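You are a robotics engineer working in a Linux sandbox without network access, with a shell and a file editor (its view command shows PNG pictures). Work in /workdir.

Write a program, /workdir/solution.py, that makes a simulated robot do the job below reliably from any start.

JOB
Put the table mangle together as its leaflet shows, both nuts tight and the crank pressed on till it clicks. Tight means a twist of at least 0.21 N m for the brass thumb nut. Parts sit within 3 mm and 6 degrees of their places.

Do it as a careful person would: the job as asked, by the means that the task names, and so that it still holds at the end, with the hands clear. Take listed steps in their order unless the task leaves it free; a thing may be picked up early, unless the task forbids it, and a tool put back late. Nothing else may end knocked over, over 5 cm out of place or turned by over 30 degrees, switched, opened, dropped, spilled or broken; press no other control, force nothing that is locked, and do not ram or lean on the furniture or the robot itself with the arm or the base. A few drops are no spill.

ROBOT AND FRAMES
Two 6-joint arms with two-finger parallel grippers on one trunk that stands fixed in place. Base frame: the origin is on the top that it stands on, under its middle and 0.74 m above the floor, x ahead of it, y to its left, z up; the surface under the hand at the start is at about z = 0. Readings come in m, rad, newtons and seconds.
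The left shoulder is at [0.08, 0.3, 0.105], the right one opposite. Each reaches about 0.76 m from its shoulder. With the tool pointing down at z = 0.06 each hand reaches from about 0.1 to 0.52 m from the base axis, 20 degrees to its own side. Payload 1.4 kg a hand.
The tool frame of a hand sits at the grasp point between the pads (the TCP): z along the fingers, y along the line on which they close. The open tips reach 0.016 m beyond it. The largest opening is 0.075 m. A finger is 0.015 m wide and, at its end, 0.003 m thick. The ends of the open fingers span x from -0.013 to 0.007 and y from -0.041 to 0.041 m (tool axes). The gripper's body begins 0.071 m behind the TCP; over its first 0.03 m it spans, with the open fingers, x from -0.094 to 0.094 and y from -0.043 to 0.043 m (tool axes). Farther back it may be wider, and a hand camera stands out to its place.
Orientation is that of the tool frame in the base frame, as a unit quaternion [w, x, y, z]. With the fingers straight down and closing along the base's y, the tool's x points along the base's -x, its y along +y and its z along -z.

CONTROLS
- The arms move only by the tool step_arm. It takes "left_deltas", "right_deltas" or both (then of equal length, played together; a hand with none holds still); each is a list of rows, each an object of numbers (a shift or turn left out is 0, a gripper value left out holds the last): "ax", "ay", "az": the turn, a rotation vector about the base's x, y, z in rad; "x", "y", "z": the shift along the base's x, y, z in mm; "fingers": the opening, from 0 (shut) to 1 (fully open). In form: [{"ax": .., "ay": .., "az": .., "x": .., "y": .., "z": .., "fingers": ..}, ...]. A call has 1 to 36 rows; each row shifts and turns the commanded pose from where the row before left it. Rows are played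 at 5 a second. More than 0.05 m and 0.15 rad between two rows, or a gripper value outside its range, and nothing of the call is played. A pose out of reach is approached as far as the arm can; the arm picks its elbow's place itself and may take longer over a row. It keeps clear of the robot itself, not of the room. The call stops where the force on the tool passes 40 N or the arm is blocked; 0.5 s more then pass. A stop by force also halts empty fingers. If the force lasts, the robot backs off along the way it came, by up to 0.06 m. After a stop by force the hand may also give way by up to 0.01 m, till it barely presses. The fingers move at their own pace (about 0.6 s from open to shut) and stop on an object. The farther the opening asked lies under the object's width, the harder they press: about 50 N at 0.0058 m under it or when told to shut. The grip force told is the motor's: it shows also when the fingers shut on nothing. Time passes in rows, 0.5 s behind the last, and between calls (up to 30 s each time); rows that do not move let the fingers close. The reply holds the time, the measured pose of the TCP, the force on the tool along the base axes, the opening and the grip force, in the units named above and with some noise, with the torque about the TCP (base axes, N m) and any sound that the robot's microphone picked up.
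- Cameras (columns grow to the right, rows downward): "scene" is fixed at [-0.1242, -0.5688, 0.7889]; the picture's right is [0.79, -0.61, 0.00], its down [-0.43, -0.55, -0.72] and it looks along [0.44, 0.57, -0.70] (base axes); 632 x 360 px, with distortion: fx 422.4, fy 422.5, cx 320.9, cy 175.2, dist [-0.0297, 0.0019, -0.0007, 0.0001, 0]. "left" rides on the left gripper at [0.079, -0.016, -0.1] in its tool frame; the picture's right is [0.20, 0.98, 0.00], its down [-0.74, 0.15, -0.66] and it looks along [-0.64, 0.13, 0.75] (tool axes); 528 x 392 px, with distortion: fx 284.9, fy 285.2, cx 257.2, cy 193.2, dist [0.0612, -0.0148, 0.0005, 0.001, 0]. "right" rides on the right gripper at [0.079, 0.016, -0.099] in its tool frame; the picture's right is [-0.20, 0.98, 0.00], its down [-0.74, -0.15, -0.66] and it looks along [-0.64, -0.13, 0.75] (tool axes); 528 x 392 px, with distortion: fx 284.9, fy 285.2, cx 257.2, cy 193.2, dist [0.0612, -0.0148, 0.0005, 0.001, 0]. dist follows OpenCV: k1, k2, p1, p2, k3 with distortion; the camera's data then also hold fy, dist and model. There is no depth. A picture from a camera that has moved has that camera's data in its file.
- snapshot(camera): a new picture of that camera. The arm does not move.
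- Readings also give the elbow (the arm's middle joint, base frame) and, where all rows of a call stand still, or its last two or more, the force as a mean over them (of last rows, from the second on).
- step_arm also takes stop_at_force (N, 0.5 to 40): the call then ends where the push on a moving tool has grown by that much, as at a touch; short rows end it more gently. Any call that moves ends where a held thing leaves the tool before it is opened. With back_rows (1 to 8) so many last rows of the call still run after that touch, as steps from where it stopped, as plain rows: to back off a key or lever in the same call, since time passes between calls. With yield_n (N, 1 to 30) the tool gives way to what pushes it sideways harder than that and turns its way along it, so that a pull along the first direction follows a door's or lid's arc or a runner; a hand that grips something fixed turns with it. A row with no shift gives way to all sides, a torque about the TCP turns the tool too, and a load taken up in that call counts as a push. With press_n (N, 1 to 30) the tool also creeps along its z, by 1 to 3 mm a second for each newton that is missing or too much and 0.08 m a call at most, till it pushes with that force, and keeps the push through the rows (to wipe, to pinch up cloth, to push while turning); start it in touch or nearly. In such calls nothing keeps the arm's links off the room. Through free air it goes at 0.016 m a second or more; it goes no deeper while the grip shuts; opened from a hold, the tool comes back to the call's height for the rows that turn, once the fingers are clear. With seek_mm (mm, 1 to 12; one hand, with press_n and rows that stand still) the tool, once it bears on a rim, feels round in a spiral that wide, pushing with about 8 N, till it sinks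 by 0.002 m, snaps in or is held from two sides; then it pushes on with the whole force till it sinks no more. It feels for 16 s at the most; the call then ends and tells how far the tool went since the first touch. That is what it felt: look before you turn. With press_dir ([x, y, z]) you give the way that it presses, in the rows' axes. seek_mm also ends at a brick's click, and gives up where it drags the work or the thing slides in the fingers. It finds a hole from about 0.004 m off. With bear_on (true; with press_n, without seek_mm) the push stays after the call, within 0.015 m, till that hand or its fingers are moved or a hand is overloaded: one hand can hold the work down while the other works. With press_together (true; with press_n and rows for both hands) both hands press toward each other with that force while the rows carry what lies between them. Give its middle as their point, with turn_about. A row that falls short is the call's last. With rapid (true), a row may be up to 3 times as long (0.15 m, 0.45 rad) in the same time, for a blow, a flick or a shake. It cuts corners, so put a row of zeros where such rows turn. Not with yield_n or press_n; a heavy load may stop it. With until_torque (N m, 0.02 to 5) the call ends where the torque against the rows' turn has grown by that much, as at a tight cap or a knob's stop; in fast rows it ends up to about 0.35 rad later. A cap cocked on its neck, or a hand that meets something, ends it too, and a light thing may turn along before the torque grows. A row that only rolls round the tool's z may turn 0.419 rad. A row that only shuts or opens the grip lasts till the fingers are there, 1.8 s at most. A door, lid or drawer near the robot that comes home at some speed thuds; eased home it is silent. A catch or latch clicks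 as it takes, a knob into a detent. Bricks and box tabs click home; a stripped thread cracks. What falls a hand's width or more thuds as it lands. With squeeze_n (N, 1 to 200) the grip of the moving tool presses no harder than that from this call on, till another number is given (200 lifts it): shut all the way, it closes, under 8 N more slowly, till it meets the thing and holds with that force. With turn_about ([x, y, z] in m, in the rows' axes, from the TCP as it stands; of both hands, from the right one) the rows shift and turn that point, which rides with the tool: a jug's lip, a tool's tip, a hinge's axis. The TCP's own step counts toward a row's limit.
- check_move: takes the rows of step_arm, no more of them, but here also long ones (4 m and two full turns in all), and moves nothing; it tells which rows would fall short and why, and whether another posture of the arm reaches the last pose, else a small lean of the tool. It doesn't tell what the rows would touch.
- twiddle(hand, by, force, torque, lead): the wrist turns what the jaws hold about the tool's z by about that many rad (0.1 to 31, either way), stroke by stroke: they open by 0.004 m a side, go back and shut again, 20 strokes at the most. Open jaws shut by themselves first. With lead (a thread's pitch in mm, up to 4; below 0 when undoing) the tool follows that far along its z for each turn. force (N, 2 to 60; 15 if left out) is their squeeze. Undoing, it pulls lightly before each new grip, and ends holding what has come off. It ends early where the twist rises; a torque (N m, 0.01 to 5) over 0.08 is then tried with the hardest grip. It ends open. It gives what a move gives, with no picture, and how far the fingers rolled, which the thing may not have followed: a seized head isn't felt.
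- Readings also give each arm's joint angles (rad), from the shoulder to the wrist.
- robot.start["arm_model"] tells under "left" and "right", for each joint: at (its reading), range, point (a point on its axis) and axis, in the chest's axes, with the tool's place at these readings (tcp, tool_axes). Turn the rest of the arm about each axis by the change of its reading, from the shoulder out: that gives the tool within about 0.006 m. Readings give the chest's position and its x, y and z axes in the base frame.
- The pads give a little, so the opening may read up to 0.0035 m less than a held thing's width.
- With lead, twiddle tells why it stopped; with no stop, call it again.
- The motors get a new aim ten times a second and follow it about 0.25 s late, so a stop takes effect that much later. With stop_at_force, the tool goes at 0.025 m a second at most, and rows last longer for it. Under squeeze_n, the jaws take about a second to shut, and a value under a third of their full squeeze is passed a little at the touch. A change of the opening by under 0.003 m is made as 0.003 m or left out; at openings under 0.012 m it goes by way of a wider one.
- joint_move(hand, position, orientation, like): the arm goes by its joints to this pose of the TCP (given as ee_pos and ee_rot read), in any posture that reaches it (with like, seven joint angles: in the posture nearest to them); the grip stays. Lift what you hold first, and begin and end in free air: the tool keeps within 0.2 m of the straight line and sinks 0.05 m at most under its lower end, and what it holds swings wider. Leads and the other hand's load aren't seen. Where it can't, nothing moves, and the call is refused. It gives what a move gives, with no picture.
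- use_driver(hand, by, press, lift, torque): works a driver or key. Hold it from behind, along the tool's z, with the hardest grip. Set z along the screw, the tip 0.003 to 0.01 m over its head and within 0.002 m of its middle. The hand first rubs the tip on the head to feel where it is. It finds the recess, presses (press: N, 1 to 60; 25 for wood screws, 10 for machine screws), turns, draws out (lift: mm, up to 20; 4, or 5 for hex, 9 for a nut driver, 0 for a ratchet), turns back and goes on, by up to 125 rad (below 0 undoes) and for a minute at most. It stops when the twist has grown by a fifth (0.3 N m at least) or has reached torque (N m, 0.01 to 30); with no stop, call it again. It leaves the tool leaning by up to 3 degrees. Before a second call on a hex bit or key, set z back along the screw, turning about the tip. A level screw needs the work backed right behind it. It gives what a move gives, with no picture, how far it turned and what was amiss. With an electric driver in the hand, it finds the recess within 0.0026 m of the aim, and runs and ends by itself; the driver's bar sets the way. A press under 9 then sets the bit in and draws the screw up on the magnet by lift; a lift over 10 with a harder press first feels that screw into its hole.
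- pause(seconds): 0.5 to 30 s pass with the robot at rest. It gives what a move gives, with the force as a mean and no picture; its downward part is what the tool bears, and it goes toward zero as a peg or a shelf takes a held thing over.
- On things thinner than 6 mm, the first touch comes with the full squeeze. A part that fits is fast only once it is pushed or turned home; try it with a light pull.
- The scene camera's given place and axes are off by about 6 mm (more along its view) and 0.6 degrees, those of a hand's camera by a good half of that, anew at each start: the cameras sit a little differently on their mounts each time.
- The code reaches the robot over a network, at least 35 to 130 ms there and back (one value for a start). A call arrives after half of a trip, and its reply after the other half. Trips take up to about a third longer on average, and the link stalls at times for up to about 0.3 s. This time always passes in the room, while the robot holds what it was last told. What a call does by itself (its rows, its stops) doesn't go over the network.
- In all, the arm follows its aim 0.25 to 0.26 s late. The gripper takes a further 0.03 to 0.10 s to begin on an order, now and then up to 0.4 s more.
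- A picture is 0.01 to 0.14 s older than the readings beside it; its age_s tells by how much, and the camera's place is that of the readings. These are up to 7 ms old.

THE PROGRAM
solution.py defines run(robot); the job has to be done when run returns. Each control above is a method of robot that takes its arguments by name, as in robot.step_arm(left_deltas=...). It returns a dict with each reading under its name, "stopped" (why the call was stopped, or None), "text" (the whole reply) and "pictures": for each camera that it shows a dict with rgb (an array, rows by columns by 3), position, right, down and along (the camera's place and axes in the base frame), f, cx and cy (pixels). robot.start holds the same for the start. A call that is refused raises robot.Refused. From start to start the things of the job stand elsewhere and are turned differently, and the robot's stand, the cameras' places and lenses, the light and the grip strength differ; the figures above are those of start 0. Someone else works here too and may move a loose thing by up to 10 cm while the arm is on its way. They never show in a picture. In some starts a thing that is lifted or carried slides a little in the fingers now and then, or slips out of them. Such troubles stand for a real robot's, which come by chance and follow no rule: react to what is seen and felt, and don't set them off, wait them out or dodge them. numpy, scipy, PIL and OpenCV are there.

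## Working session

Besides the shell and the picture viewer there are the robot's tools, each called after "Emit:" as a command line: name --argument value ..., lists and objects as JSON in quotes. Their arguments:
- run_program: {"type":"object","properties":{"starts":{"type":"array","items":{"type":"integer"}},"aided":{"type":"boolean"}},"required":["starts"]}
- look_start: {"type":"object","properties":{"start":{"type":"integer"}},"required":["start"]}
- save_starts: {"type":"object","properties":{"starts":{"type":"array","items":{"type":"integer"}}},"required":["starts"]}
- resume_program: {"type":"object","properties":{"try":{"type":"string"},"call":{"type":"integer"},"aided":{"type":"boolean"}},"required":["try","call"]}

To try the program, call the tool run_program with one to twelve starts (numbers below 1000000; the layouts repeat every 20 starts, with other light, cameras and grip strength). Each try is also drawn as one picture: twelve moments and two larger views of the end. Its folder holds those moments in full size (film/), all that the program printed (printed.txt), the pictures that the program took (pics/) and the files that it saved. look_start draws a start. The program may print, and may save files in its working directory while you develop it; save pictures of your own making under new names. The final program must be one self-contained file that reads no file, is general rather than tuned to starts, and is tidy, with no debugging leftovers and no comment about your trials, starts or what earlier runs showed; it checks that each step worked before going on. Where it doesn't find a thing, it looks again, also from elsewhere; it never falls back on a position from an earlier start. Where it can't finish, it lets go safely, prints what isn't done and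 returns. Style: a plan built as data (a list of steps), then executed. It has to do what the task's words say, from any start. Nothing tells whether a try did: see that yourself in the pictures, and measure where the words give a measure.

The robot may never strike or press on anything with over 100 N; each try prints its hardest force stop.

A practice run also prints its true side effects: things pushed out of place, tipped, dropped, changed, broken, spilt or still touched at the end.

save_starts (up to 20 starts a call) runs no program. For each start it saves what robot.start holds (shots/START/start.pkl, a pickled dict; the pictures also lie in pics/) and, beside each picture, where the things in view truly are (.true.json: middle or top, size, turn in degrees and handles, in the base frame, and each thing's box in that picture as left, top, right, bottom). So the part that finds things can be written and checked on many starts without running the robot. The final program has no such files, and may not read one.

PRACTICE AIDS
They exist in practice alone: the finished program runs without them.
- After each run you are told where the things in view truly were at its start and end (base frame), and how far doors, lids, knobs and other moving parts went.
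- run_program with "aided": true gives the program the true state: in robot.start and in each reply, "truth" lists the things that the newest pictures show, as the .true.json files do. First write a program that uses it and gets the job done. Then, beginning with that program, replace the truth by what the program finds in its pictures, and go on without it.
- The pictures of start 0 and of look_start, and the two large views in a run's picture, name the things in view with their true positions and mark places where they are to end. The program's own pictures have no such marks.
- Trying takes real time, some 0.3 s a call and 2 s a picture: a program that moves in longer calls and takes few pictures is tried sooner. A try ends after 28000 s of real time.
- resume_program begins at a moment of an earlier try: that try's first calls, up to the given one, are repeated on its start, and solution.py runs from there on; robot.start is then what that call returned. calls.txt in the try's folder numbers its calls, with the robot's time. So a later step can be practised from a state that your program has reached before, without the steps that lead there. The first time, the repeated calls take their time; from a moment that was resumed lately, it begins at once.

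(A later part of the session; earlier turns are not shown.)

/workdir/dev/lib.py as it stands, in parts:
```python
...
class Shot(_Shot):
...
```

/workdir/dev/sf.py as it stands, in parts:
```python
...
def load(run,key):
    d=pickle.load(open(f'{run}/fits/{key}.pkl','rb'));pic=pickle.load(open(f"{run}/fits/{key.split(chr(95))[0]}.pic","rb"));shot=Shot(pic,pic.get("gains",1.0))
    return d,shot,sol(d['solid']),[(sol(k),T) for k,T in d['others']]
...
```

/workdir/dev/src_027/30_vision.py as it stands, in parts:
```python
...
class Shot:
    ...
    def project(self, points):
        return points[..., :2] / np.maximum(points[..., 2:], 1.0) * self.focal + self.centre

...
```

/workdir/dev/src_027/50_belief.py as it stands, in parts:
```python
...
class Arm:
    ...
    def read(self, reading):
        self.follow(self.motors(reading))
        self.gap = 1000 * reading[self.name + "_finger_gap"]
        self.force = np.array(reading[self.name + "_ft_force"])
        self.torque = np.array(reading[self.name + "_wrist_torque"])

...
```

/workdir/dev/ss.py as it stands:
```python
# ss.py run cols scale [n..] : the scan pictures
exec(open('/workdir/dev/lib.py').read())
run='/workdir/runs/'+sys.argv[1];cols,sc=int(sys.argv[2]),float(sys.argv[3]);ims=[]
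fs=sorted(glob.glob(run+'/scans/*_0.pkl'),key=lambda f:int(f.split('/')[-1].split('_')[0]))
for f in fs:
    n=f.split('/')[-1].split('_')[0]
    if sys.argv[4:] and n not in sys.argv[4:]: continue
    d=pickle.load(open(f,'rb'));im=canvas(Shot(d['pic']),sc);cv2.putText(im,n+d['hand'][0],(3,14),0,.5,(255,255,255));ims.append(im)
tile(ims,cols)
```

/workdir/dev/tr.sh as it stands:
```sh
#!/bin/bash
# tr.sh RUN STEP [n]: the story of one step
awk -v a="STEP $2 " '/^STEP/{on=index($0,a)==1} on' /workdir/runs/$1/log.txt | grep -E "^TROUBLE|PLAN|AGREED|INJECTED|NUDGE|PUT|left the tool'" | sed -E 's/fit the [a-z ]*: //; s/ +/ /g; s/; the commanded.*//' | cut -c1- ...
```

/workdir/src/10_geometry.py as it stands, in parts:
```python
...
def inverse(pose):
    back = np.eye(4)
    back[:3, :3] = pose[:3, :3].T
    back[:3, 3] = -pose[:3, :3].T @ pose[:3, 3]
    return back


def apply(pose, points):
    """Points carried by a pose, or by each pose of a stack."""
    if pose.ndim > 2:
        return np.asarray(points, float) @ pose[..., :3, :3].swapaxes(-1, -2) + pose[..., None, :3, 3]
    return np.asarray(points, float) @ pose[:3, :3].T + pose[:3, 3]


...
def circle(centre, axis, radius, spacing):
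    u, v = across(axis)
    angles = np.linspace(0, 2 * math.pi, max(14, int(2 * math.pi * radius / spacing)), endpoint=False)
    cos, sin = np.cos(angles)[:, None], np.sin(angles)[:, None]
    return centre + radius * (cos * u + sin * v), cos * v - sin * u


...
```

View /workdir/v/a.png

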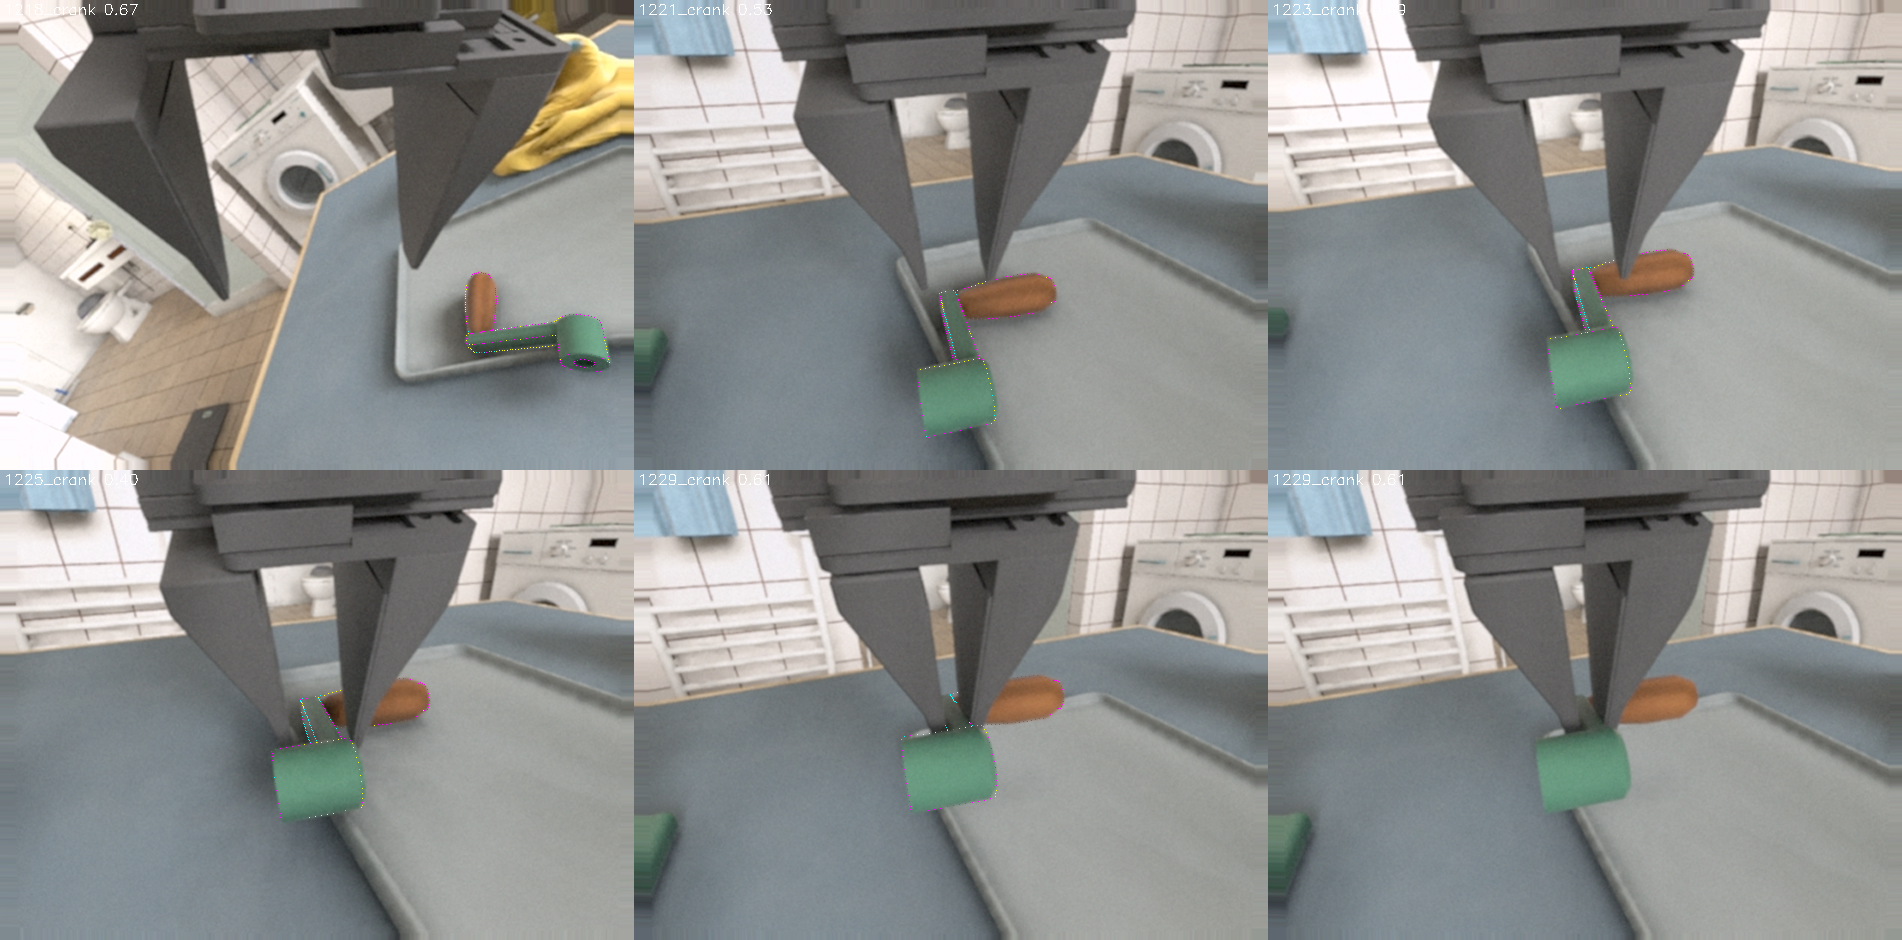

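```bash
cd /workdir; for s in 300 309 313; do echo == $s; dev/tr.sh 028_start$s 6 14 | grep -v "log(' "; done; echo; dev/tr.sh 028_start309 7 14| grep -v "log(' "; ls runs/028_start300/film runs/028_start309/film runs/028_start313/film | tr '\n' ' '
```

```text
== 300
 PLAN 0.7 L [] w44 pick 15/0.59 seat 33/0.34
 PLAN 0.4 L [] w44 pick held seat 34/0.34
 INJECTED wooden roller [298.7 -35.9 155.9] [-10.6 162.8 -9.1]
TROUBLE #240 injected 
 AGREED [246, 248, 250] wooden roller 6.5s ['[244.3 -31.3 40.7] [-3.6 -0.2 9.6]']
 PLAN 1.1 R [] w44 pick 46/0.62 seat 33/0.29
TROUBLE #259 the wooden roller is not where it was 
 AGREED [267, 269, 271] wooden roller 7.0s ['[242.4 -31.1 30.6] [-0.1 -0.1 7.1]']
 NUDGE wooden roller [242.4 -31. 30.5] [-0.1 -0.1 7.1]
TROUBLE #271 the wooden roller can neither be taken nor pushed 
 AGREED [273, 275, 277] wooden roller 6.5s ['[243.1 -31.7 31.6] [ 0.4 -0.5 7.5]']
 NUDGE wooden roller [243. -31.2 31.5] [ 0. -0.6 7.2]
== 309
 PLAN 0.7 L [] w44 pick 15/0.62 seat 33/0.34
 PLAN 0.4 L [] w44 pick held seat 33/0.33
 INJECTED wooden roller [308.7 -21.7 149.2] [-12.1 163.7 -7.1]
TROUBLE #250 injected 
 AGREED [258, 260, 262] wooden roller 6.8s ['[240.1 19.1 37.4] [-6.8 -0.3 14.7]']
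 PLAN 0.9 R [] w44 pick 48/0.57 seat 52/0.75
TROUBLE #270 the wooden roller is not where it was 
 AGREED [276, 278, 281] wooden roller 2.5s []
 AGREED [296, 298, 300] wooden roller 4.8s []
 AGREED [340, 343, 345] wooden roller 4.4s []
TROUBLE #386 the wooden roller is not to be found 
 AGREED [417, 419, 422] wooden roller 5.5s ['[202.8 750.2 22.2] [ -0.7 0.5 -89.7]']
 AGREED [424, 426, 428] wooden roller 6.2s ['[303.4 747.9 20. ] [ 5.9 -5.1 -93. ]']
== 313
TROUBLE #218 no way to bring the wooden roller to its place 
 AGREED [220, 222, 224] wooden roller 4.8s ['[221.1 -83.7 33.5] [-0.3 -0.5 4.6]']
 PLAN 0.7 R [] w44 pick 15/0.60 seat 33/0.42
 PLAN 0.4 R [] w44 pick held seat 33/0.41
 INJECTED wooden roller [384.9 -45.5 227.8] [ -0.2 155.3 9.6]
TROUBLE #240 injected 
 AGREED [248, 251, 253] wooden roller 7.2s ['[347.7 -44.3 20.7] [ -0.1 -0.2 176.4]']
 NUDGE wooden roller [347.7 -44.3 20.7] [ -0.1 0.1 176.4]
TROUBLE #253 the wooden roller can neither be taken nor pushed 
 AGREED [255, 257, 259] wooden roller 5.3s ['[348.7 -45.2 22.3] [-0.2 0.1 -3.8]']
 NUDGE wooden roller [348.7 -45.3 22.4] [-0.3 0.1 -3.8]
TROUBLE #259 the wooden roller can neither be taken nor pushed 

runs/028_start300/film: 00_0s.png 01_22s.png 02_67s.png 03_98s.png 04_125s.png 05_163s.png 06_239s.png 07_311s.png 08_391s.png 09_495s.png 10_689s.png 11_814s.png  runs/028_start309/film: 00_0s.png 01_52s.png 02_130s.png 03_215s.png 04_379s.png 05_590s.png 06_913s.png 07_1136s.png 08_1409s.png 09_1740s.png 10_2259s.png 11_2734s.png  runs/028_start313/film: 00_0s.png 01_23s.png 02_54s.png 03_89s.png 04_131s.png 05_170s.png 06_213s.png 07_273s.png 08_363s.png 09_514s.png 10_642s.png 11_796s.png 
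```

```bash
cd /workdir; export OMP_NUM_THREADS=1; python3 dev/ss.py 028_start300 3 0.8 246 267 271; cp v/a.png v/b.png;  python3 dev/ss.py 028_start309 3 0.8 258 276 281; cp v/a.png v/c.png; python3 dev/ss.py 028_start313 3 0.8 248 251 253; python3 -c "
import cv2,numpy as np
cv2.imwrite('v/a.png',np.vstack([cv2.imread('v/%s.png'%k) for k in 'bca']))"; awk '/^STEP 6/{on=1} on' runs/028_start313/log.txt | grep -v "play\|fingers" | head -24 | cut -c1-170
```

```text
STEP 6 fit the wooden roller #215 t480
    #218 r frame sup 0.39 n 31 fit [1.  0.1 0.7] [ 0.1 -0.1 -0. ] d 361
       tried wooden roller [216.7 -86.7  32. ] [0.  0.  4.6] sup 0.58 bonus 0.42
       tried wooden roller [220.3 -83.4  32. ] [   0.    -0.1 -175.6] sup 0.65 bonus 0.49
   SIGHT #218 0.3s [('wooden roller', '1.14', (220, -83, 32))]
    #218 r wooden roller sup 0.69 n 208 fit [0.1 0.3 0.5] [-0. -0.  0.] d 205
TROUBLE #218 fit the wooden roller: no way to bring the wooden roller to its place 
 Traceback (most recent call last):
  File "solution.py", line 2562, in fit
    self.confirm(part, part.seat is None and self.insert(self.bring(part, seat), seat))
                                                         ~~~~~~~~~~^^^^^^^^^^^^
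  File "solution.py", line 2539, in bring
    pick, place, final = self.plan_moves(part, seat)
                         ~~~~~~~~~~~~~~~^^^^^^^^^^^^
  File "solution.py", line 2446, in plan_moves
    raise Hemmed(f"no way to bring the {part.name} to its place")
<run_path>.Hemmed: no way to bring the wooden roller to its place

    #220 r frame sup 0.39 n 67 fit [ 1.3 -0.5  0.8] [-0.  -0.1 -0.1] d 385
       tried wooden roller [220.1 -84.4  32. ] [0.  0.  4.3] sup 0.80 bonus 0.42
       tried wooden roller [220.1 -83.9  32. ] [-1.3 -0.2  4.2] sup 0.80 bonus 0.42
       tried wooden roller [220.  -83.7  32.2] [0.1 0.  4.4] sup 0.80 bonus 0.49
       tried wooden roller [220.1 -83.9  31.8] [-1.4 -0.1  4.2] sup 0.81 bonus 0.49
       match wooden roller 0 [217.8 -95.   24. ] [  -0.    -0.  -173.9] full 0.47 contrast 0.20
```

View /workdir/v/a.png

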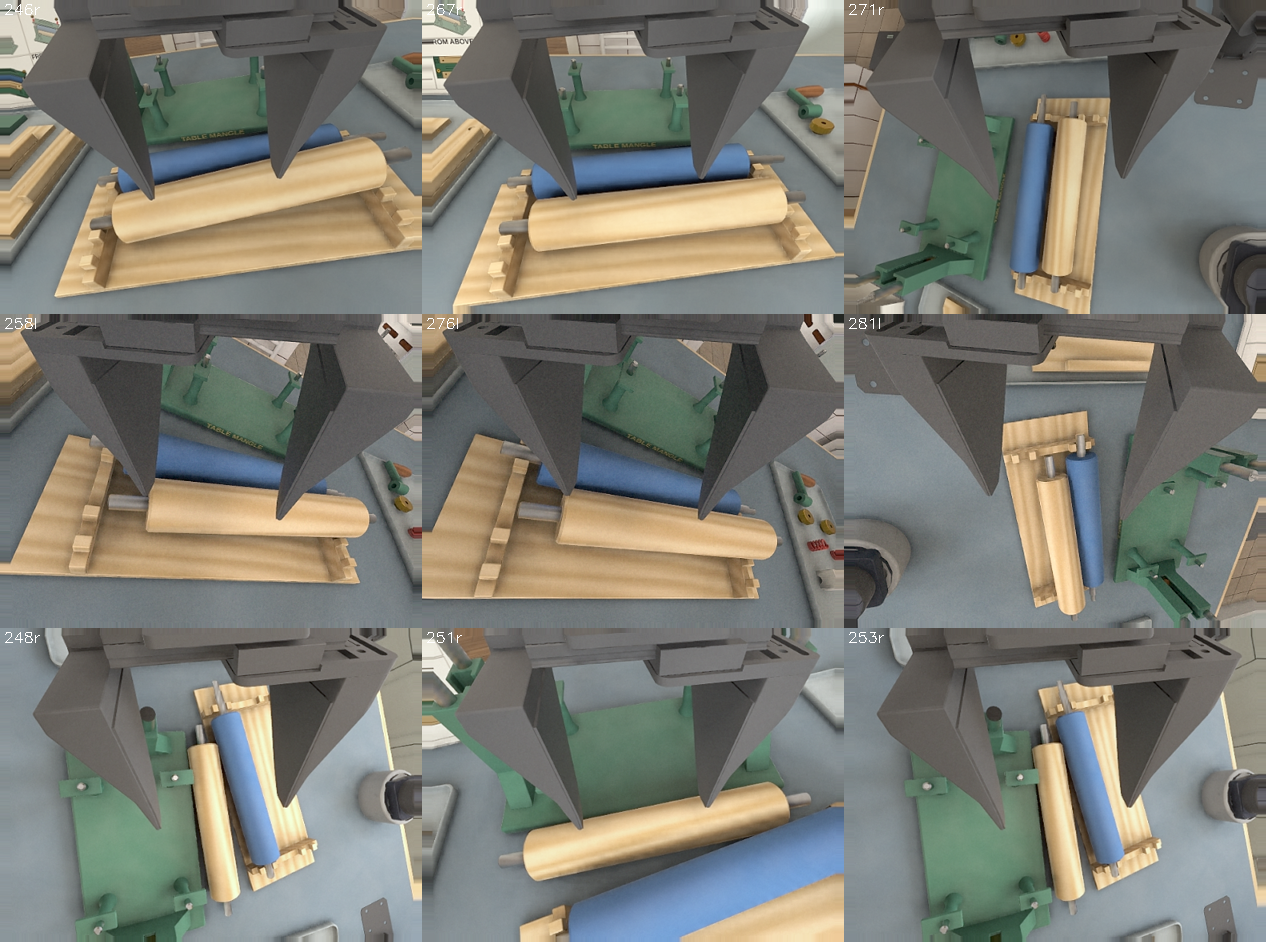

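```bash
cd /workdir; sed -n 95,228p src/50_belief.py; sed -n 1,75p src/60_planning.py
```

```text
AIM_SIGMA = sigmas(0.5, 0.08)
LEVER = np.array([450.0, 450, 350, 250, 170, 100])


class Trouble(Exception):
    """Something did not go as planned."""


class Arm:
    """An arm, and as a body of the belief its tool frame.

    Joint angles are the true ones; only `aim` and `link` are in the motors' terms.
    """

    def __init__(self, hand, belief, reading):
        self.name, self.belief = hand, belief
        self.load = self.grasp = self.escape = None
        self.parent = belief.add(Body("base", None, arm_base(hand)), sigmas((14, 9, 7), (0.35, 0.65, 0.5)))
        self.error = np.zeros(12)
        belief.add(self, np.r_[OFFSET_SIGMA, SLACK_SIGMA])
        self.camera = belief.add(Body("camera", None, camera_mount(hand), self), sigmas((2.5, 2.5, 3.5), 0.25))
        self.link = self.motors(reading)
        self.aim, self.push = link_poses(arm_base(hand), self.link)[-1], np.zeros(6)
        self.bias, self.band, self.weight, self.weighs_at = np.zeros(6), FRICTION.copy(), 0.0, np.zeros(3)
        self.drive_doubt = np.diag(np.square(np.r_[np.full(6, 0.2 * DEG), 0.3 * FRICTION, 0]))
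        self.gap, self.gains = FULL_GAP, []
        self.read(reading)
        belief.learn(belief.slope(None, self)[:3], np.eye(3) / TOOL_SIGMA ** 2, np.zeros(3))

    @property
    def offsets(self):
        return self.error[:6] + self.error[6:]

    @property
    def joints(self):
        return self.link + self.offsets

    @property
    def solid(self):
        return fingers_solid(round(self.gap, 1))

    @property
    def burden(self):
        """Points on the load, in the tool's frame."""
        return None if self.load is None else apply(self.load.local, self.load.kind.load)

    def placed(self, change=None):
        extra = 0 if change is None else change[self.slots[:6]] + change[self.slots[6:]]
        return link_poses(self.parent.placed(change), self.joints + extra)[-1]

    def correct(self, change):
        self.error = self.error + change

    def solve(self, tool):
        return solve_joints(self.parent.local, tool)

    def room(self, joints):
        return joint_room(joints - self.offsets)

    def motors(self, reading):
        w, x, y, z = reading[self.name + "_ee_rot"]
        pose = shift(*1000 * np.array(reading[self.name + "_ee_pos"]))
        pose[:3, :3] = Rotation.from_quat([x, y, z, w]).as_matrix()
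        return solve_joints(arm_base(self.name), pose)

    def read(self, reading):
        self.follow(self.motors(reading))
        self.gap = 1000 * reading[self.name + "_finger_gap"]
        self.force = np.array(reading[self.name + "_ft_force"])
        self.torque = np.array(reading[self.name + "_wrist_torque"])

    def follow(self, motors):
        self.motor_joints = np.where(np.isfinite(motors), motors, self.link)
        self.link = np.clip(self.link, self.motor_joints - BACKLASH, self.motor_joints + BACKLASH)

    def lead(self, joints, force, point):
        """How far the joints' aims must lead for the tool to exert a force at one of its points."""
        poses = link_poses(self.parent.local, joints)
        levers = apply(poses[-1], point) - np.array([pose[:3, 3] for pose in poses[:6]])
        return (np.cross(levers, force) * [pose[:3, axis] for pose, axis in zip(poses, AXES)]).sum(1) / STIFFNESS

    def bear(self, weight, point):
        self.weight, self.weighs_at = weight, point
        self.drive_doubt[12] = self.drive_doubt[:, 12] = 0
        self.drive_doubt[12, 12] = (0.25 * weight) ** 2

    def rows(self, path, fingers, leads):
        """The rows for a path of joint angles; each joint is led by what friction and loads hold back."""
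        rows, last = [], self.joints
        for joints, lead in zip(path, np.broadcast_to(leads, path.shape)):
            moving = np.abs(joints - last) * LEVER > 0.2
            self.push = np.where(moving, np.sign(joints - last), self.push)
            last = np.where(moving, joints, last)
            lead = lead + self.bias + self.push * self.band + self.lead(joints, self.weight * Z, self.weighs_at)
            aim = link_poses(arm_base(self.name), np.clip(joints - self.offsets + lead, LOWEST, HIGHEST))[-1]
            step = np.round((aim - self.aim)[:3, 3], 1)
            spin = np.round(Rotation.from_matrix(aim[:3, :3] @ self.aim[:3, :3].T).as_rotvec(), 3)
            self.aim[:3, 3] += step
            self.aim[:3, :3] = turn(spin)[:3, :3] @ self.aim[:3, :3]
            rows.append(dict(zip(("x", "y", "z", "ax", "ay", "az"), map(float, [*step, *spin]))))
            if fingers is not None:
                rows[-1]["fingers"] = float(np.clip(fingers / FULL_GAP, 0, 1))
        return rows

    def lose_aim(self):
        """A move has fallen short, so that the robot's aim is known only from where the arm rests."""
        self.bias = np.clip(self.bias, -0.3 * DEG, 0.3 * DEG)
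        lead = self.bias + self.push * self.band + self.lead(self.joints, self.weight * Z, self.weighs_at)
        self.aim = link_poses(arm_base(self.name), self.motor_joints + lead)[-1]
        self.drive_doubt[:6, :6] += np.diag(FRICTION ** 2)

    def travelled(self, distance):
        """After a move the small errors are partly new."""
        keep = 0.99 * math.exp(-distance / 0.3)
        self.error[6:] *= keep
        self.belief.loosen(self.slots[6:], SLACK_SIGMA * math.sqrt(1 - keep ** 2), keep)
        drift = (0.012 + 0.08 * (1 - keep)) * DEG
        self.drive_doubt += np.diag(np.square(np.r_[np.full(6, drift), 0.015 * FRICTION, 0]))

    def learn_drive(self, moved):
        """A joint that was moved in free air rests on an edge of its friction band."""
        base = arm_base(self.name)
        command = solve_joints(base, self.aim)
        scatter = np.array([solve_joints(base, self.aim @ motion(step)) - command for step in np.diag(AIM_SIGMA)])[:, moved]
        slope = np.c_[np.eye(6), np.diag(self.push), self.lead(self.joints, Z, self.weighs_at)][moved]
        surprise = (command - self.motor_joints)[moved] - slope @ np.r_[self.bias, self.band, self.weight]
        cross = self.drive_doubt @ slope.T
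        trust = np.linalg.inv(slope @ cross + scatter.T @ scatter + (0.06 * DEG) ** 2 * np.eye(len(slope)))
        if np.isfinite(trust).all():
            gain = cross @ trust / max(1.0, math.sqrt(surprise @ trust @ surprise) / 4)
            change = gain @ surprise
            self.bias, self.weight = np.clip(self.bias + change[:6], -2 * DEG, 2 * DEG), self.weight + change[12]
            self.band = np.clip(self.band + change[6:12], 0.2 * FRICTION, 3 * FRICTION)
            self.drive_doubt -= (gain @ cross.T + cross @ gain.T) / 2


# ----------------------------------------------------------------------------
# Free space, routes and viewpoints
# ----------------------------------------------------------------------------

POLE_RADIUS = 75.0
FAR = 40.0
DICE = np.random.default_rng(0)


def box_distance(points, middle, half):
    out = np.abs(points - middle) - half
    return np.linalg.norm(np.maximum(out, 0), axis=-1) + np.minimum(out.max(-1), 0)


def leeway(arm, joints, gap):
    """How far the hand is from the zones that the robot keeps it out of, and the wrist from the arm's own axis."""
    poses, balls = link_poses(np.eye(4), joints - arm.offsets), hand_balls(arm.name, round(gap))
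    balls = balls[(balls[:, 3] > 7) | (np.arange(len(balls)) % 3 == 0)]
    centres = apply(poses[-1], balls[:, :3])
    feet = [box_distance(centres, (0, y, 0), (22, 82, 54)) for y in (0, -600 * SIDE[arm.name])]
    turret = box_distance(centres @ poses[0][:, :3, :3], (10, 0, 116), (37, 15, 28))
    wrist = (poses[4][:, :3, 3] * poses[0][:, :3, 0]).sum(1)
    return np.minimum((np.min([*feet, turret], 0) - balls[:, 3] - 21).min(1), wrist - 22)


def arm_balls(arm, joints, gap, load=None):
    """Centres (for each set of joint angles) and radii of the balls that fill an arm and its load."""
    poses = link_poses(arm.parent.local, joints)
    groups = [(poses[k], balls) for k, balls in LINK_BALLS.items()] + [(poses[-1], hand_balls(arm.name, round(gap)))]
    if load is not None:
        groups.append((poses[-1], np.c_[load, np.full(len(load), 2.0)]))
    return (np.concatenate([apply(pose, balls[:, :3]) for pose, balls in groups], -2),
            np.concatenate([balls[:, 3] for _, balls in groups]))


class Space:
    """The free space of one arm among placed solids, zones to keep out of and the other arm."""

    def __init__(self, arm, placed, zones, other, other_postures):
        self.arm, self.zones = arm, zones
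        points = [apply(pose, solid.surface) for solid, pose in placed]
        self.tree = cKDTree(np.vstack(points + [-1000 * Z]), balanced_tree=False, compact_nodes=False)
        centres, radii = arm_balls(other, np.atleast_2d(other_postures), other.gap)
        picks = (radii > 10) | (np.arange(len(radii)) % 6 == 0)
        bases = [apply(each.parent.local, BASE_BALLS[:, :3]) for each in (arm, other)]
        self.balls = np.vstack([*centres[:, picks], *bases])
        self.radii = np.r_[np.tile(radii[picks] + 20, len(centres)), BASE_BALLS[:, 3] + 5, BASE_BALLS[:, 3] + 14]

    def clearance(self, joints, gap, load=None, floor=0.0):
        """The least room round the arm for each set of joint angles, up to FAR."""
        joints = np.atleast_2d(joints)
        centres, radii = arm_balls(self.arm, joints, gap, load)
        upper = len(LINK_BALLS[1])
        room = np.minimum(centres[..., 2] - floor, np.hypot(centres[..., 0], centres[..., 1]) - POLE_RADIUS)
        for zone in self.zones:
            room = np.minimum(room, zone.distance(centres))
        for group in (radii < 15, radii >= 15):
            near = self.tree.query(centres[:, group], distance_upper_bound=FAR + radii[group].max())[0]
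            room[:, group] = np.minimum(room[:, group], near)
        room = np.minimum(np.minimum((room - radii).min(1), leeway(self.arm, joints, gap)), FAR)
        picks = np.flatnonzero((radii > 10) | (np.arange(len(radii)) % 6 == 0))
        picks = picks[picks >= upper + len(LINK_BALLS[2])]
        outer = centres[:, picks]
        between = cdist(outer.reshape(-1, 3), self.balls).reshape(*outer.shape[:2], len(self.balls)) - self.radii
        own = np.linalg.norm(outer[:, :, None] - centres[:, None, :upper], axis=3) - radii[:upper] - 14
        return np.minimum(room, (np.minimum(between.min(2), own.min(2)) - radii[picks]).min(1))

    def passable(self, a, b, gap, load, margins):
        """Is the straight way between two postures clear? Near an end its own margin will do."""
        span = max(np.abs(b - a) @ LEVER, 1)
        parts = spread(0, 1, 12 / span)
        needed = np.minimum(margins[1], np.minimum(margins[0] + 0.15 * span * parts, margins[2] + 0.15 * span * (1 - parts)))
        joints = a + np.outer(parts, b - a)
```

```bash
cd /workdir; sed -n 1,116p src/40_arm.py; cat dev/sub.py; grep -n "STEP 5\|STEP 4\|bearing" runs/028_start404/log.txt | head -5; python3 - <<'E'
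import json,glob
for s in range(20):
    f=glob.glob(f'/workdir/shots/{s}/pics/*scene.true.json') or glob.glob(f'/workdir/shots/{s}/*scene*.true.json')
    if s==4: print(open(f[0]).read()[:1500])
E
```

```text
# ----------------------------------------------------------------------------
# The arm: kinematics and shape. Joints: base, shoulder, elbow, pitch, yaw, roll.
# ----------------------------------------------------------------------------

SIDE = {"left": 1, "right": -1}
UPPER, FORE, BEND = 264.0, math.hypot(245, 60), math.atan2(60, 245)
LINKS = np.array([(0, 0, 0), (20, 0, 105), (0, 0, UPPER), (-60, 0, 245), (0, 0, 74), (0, 0, 0), (44, 0, 166.4)])
AXES = (2, 1, 1, 1, 0, 2)
LOWEST = np.array([-2.58, -1.535, BEND + 0.22, -1.535, -1.535, -2.059])
HIGHEST = np.array([2.58, 2.059, 3.054, 1.535, 1.535, 2.059])
FULL_GAP, TIP = 75.0, 15.0


def arm_base(hand):
    return shift(60, 300 * SIDE[hand], 0)


def camera_mount(hand):
    mount = shift(79.2, -16 * SIDE[hand], -99.6)
    mount[:3, :3] = Rotation.from_euler("xyz", [-41.107, 0, 90 - 11.7 * SIDE[hand]], degrees=True).as_matrix()
    return mount


def link_poses(base, joints):
    """The poses of the six links and of the tool, for one set of joint angles or a stack of them."""
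    joints = np.asarray(joints, float)
    cos, sin = np.cos(joints), np.sin(joints)
    pose, poses = base, []
    for k, axis in enumerate(AXES):
        i, j = (axis + 1) % 3, (axis + 2) % 3
        step = np.tile(shift(*LINKS[k]), joints.shape[:-1] + (1, 1))
        step[..., i, i] = step[..., j, j] = cos[..., k]
        step[..., j, i], step[..., i, j] = sin[..., k], -sin[..., k]
        pose = pose @ step
        poses.append(pose)
    return poses + [pose @ shift(*LINKS[6])]


def solve_joints(base, tool):
    """Joint angles for a tool pose or a stack of them; nan where the arm is too short."""
    tool = inverse(base) @ tool
    wrist = tool[..., :3, 3] - tool[..., :3, :3] @ LINKS[6]
    swing = np.arctan2(wrist[..., 1], wrist[..., 0])
    cos, sin = np.cos(swing)[..., None], np.sin(swing)[..., None]
    out, side = cos * tool[..., 0, :] + sin * tool[..., 1, :], cos * tool[..., 1, :] - sin * tool[..., 0, :]
    pitch = np.arctan2(out[..., 2], tool[..., 2, 2]) % (2 * math.pi)
    far = np.hypot(wrist[..., 0], wrist[..., 1]) - LINKS[1, 0] - LINKS[4, 2] * np.sin(pitch)
    high = wrist[..., 2] - LINKS[1, 2] - LINKS[4, 2] * np.cos(pitch)
    cosine = (far ** 2 + high ** 2 - UPPER ** 2 - FORE ** 2) / (2 * UPPER * FORE)
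    elbow = np.arccos(np.where(np.abs(cosine) < 1, cosine, np.nan))
    shoulder = np.arctan2(far, high) - np.arctan2(FORE * np.sin(elbow), UPPER + FORE * np.cos(elbow))
    return np.stack([swing, shoulder, elbow + BEND, pitch - shoulder - elbow - BEND,
                     -np.arcsin(np.clip(side[..., 2], -1, 1)), np.arctan2(side[..., 0], side[..., 1])], -1)


def joint_room(joints):
    """How far the joints are from their limits, the stretched arm and the wrist's dead point."""
    room = np.minimum(joints - LOWEST, HIGHEST - joints).min(-1)
    room = np.minimum(room, np.minimum(0.8 * (joints[..., 2] - BEND - 0.36), 1.4 - np.abs(joints[..., 4])))
    return np.nan_to_num(room, nan=-9.0)


def finger_pieces(side, gap):
    def section(z, near, outer):
        part = (9.8 - z) / 66.8
        return [(x, y, z) for x in (near, -6 - 62 * part) for y in (-0.8 + 3.9 * part, outer)]

    tip = [(x, y, z) for x, z in ((7.9, 13.2), (-6, 9.8)) for y in (-0.8, 2.4)]
    knee, root = section(-13, 7.7, 7.2), section(-55.1, 7.9, 24.5)
    foot = [(x, y, -64) for x in (7.9, -68) for y in (4.1, 24.5)]
    return [Hull((np.array(corners) + gap / 2 * Y) * (1, side, 1), "grey") for corners in (tip + knee, knee + root + foot)]


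@lru_cache(maxsize=None)
def fingers_solid(gap):
    return Solid(finger_pieces(1, gap) + finger_pieces(-1, gap), 2.5)


OWN_PALM = Solid([box((-94, 12), (-75, 75), (-110, -62), "grey")], 50)
WRIST = Solid([box((-96, 12), (-45, 45), (-95, -62), "grey"), Rod((-44, 0, -95), (-44, 0, -200), 36, "grey"),
               Rod((-15, 0, -114), (100, 0, -108), 22, "grey")], 50)


def finger_balls():
    """Balls (x, y, z, radius) that fill the finger whose pad lies at y = 0."""
    balls = []
    for z, far, radius in ((13, -8, 2), (9.5, -11, 2), (5.5, -14, 2.3), (1, -17, 2.7), (-5, -22, 3.2), (-12, -28, 3.8),
                           (-21, -36, 5.5), (-32, -50, 8), (-45, -76, 10.5), (-59, -98, 13.5)):
        balls += [(x, radius, z, radius) for x in spread(far + radius, 8 - radius, 1.7 * radius)]
    return np.array(balls)


def ball_row(start, end, radius):
    count = int(np.linalg.norm(np.subtract(end, start)) / radius) + 2
    return [(*point, radius) for point in np.linspace(start, end, count)]


FINGER_BALLS = finger_balls()
LINK_BALLS = {
    1: np.array(ball_row((0, 0, 110), (0, 0, 215), 36) + [(0, 0, UPPER, 48)]),
    2: np.array(ball_row((-60, 0, 40), (-60, 0, 245), 33) + [(-55, 0, 30, 44)]),
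    3: np.array(ball_row((0, 0, 0), (-45, 0, 40), 36) + [(-66, 0, 74, 42)]),
    5: np.array(ball_row((0, 0, 0), (0, 0, 60), 36)),
}
BASE_BALLS = np.array(ball_row((0, 0, 20), (0, 0, 70), 44) + [(20, y, 105, 38) for y in (-14, 14)])


@lru_cache(maxsize=None)
def hand_balls(hand, gap):
    palm = [(x, y, -80, 13) for x in spread(-83, -1, 21) for y in spread(-31, 31, 23)]
    camera = camera_mount(hand)
    bracket = ball_row((-15, 0, -116), camera[:3, 3] - 14 * camera[:3, 2], 11) + [(*apply(camera, -12 * Z), 19)]
    fingers = [(FINGER_BALLS + (0, gap / 2, 0, 0)) * (1, s, 1, 1) for s in BOTH]
    return np.vstack([*fingers, palm, bracket])
def sub(f,a,b,n=1):
    f='/workdir/'+f;s=open(f).read();assert a in s,(f,a);open(f,'w').write(s.replace(a,b,n))
def between(f,a,b,new):
    f='/workdir/'+f;s=open(f).read();i=s.index(a);j=s.index(b,i+1) if b else len(s);open(f,'w').write(s[:i]+new+s[j:])
83:       match bearing 0 [ 218.6 -219.3    6. ] [  0.    0.  115.5] full 0.55 contrast 0.24
84:       tried bearing [ 216.8 -217.1    6. ] [  0.    0.  104.8] sup 0.13 bonus 0.18
85:       tried bearing [ 213.6 -204.7    6. ] [  -0.    -0.  -176.8] sup 0.21 bonus 0.18
86:       tried bearing [ 226.6 -226.3    6. ] [ 0.   0.  26.8] sup 0.08 bonus 0.18
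109:       match bearing 0 [ 376.6 -356.9    2. ] [  0.    0.  155.5] full 0.81 contrast 0.60
{"time_s": 0.0, "things": [{"name": "mangle frame", "centre": [0.39, -0.033, 0.091], "size": [0.29, 0.155, 0.182], "yaw": -93.0, "tilt": 0, "foot_top_z": [0.0, 0.182], "box": [311, 120, 386, 192]}, {"name": "bronze bearing", "centre": [0.202, -0.37, 0.016], "size": [0.015, 0.027, 0.024], "yaw": -142.0, "tilt": 0, "foot_top_z": [0.004, 0.028], "box": [358, 263, 367, 272]}, {"name": "pressure block", "centre": [0.271, -0.358, 0.023], "size": [0.015, 0.027, 0.038], "yaw": -89.0, "tilt": 0, "foot_top_z": [0.004, 0.042], "box": [372, 248, 382, 258]}, {"name": "coil spring", "centre": [0.325, -0.357, 0.017], "size": [0.017, 0.016, 0.026], "yaw": -89.0, "tilt": 0, "foot_top_z": [0.004, 0.03], "box": [386, 240, 392, 248]}, {"name": "bronze bearing", "centre": [0.065, -0.453, 0.012], "size": [0.015, 0.027, 0.024], "yaw": 176.0, "tilt": 0, "foot_top_z": [0.0, 0.024], "box": [338, 308, 347, 319]}, {"name": "pressure block", "centre": [0.273, -0.43, 0.023], "size": [0.015, 0.027, 0.038], "yaw": -89.0, "tilt": 0, "foot_top_z": [0.004, 0.042], "box": [386, 265, 396, 275]}, {"name": "coil spring", "centre": [0.327, -0.429, 0.017], "size": [0.017, 0.016, 0.026], "yaw": -89.0, "tilt": 0, "foot_top_z": [0.004, 0.03], "box": [400, 257, 407, 265]}, {"name": "wooden roller", "centre": [0.164, -0.115, 0.032], "size": [0.044, 0.044, 0.28], "yaw": 6.0, "tilt": 90, "foot_top_z": [0.006, 0.058], "box": [283, 185, 329, 236]}, {"name": "rubber roller", "centre": [0.241, -0.118, 0.032], "size": [0.044, 0
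```

```bash
cd /workdir; export OMP_NUM_THREADS=1; python3 - <<'E'
exec(open('/workdir/dev/lib.py').read())
import cv2
ims=[]
for s in (4,11):
    st=pickle.load(open(f'/workdir/shots/{s}/start.pkl','rb'));sh=Shot(st['pictures']['scene'],1.0);im=cv2.resize(np.ascontiguousarray(st['pictures']['scene']['rgb'][...,::-1]),None,fx=1.3,fy=1.3)
    for x in (-100,-60,20):
        for y in range(-700,800,20):
            p=sh.project(apply(inverse(sh.read),np.array([x,y,0.])));p=(sh.size-p)*1.3
            cv2.circle(im,tuple(int(v) for v in sh.project(apply(inverse(sh.read),np.array([x,y,0.])))*1.3),1,(0,0,255),-1)
    ims.append(im)
f=sorted(glob.glob('/workdir/runs/028_start404/film/*'))
a=cv2.imread(f[-1]);print(a.shape)
a=cv2.resize(a,(ims[0].shape[1],ims[0].shape[0]));b=cv2.resize(cv2.imread(f[3]),(ims[0].shape[1],ims[0].shape[0]))
cv2.imwrite('/workdir/v/a.png',np.vstack([np.hstack(ims),np.hstack([b,a])]))
E
```

```text
(400, 640, 3)
```

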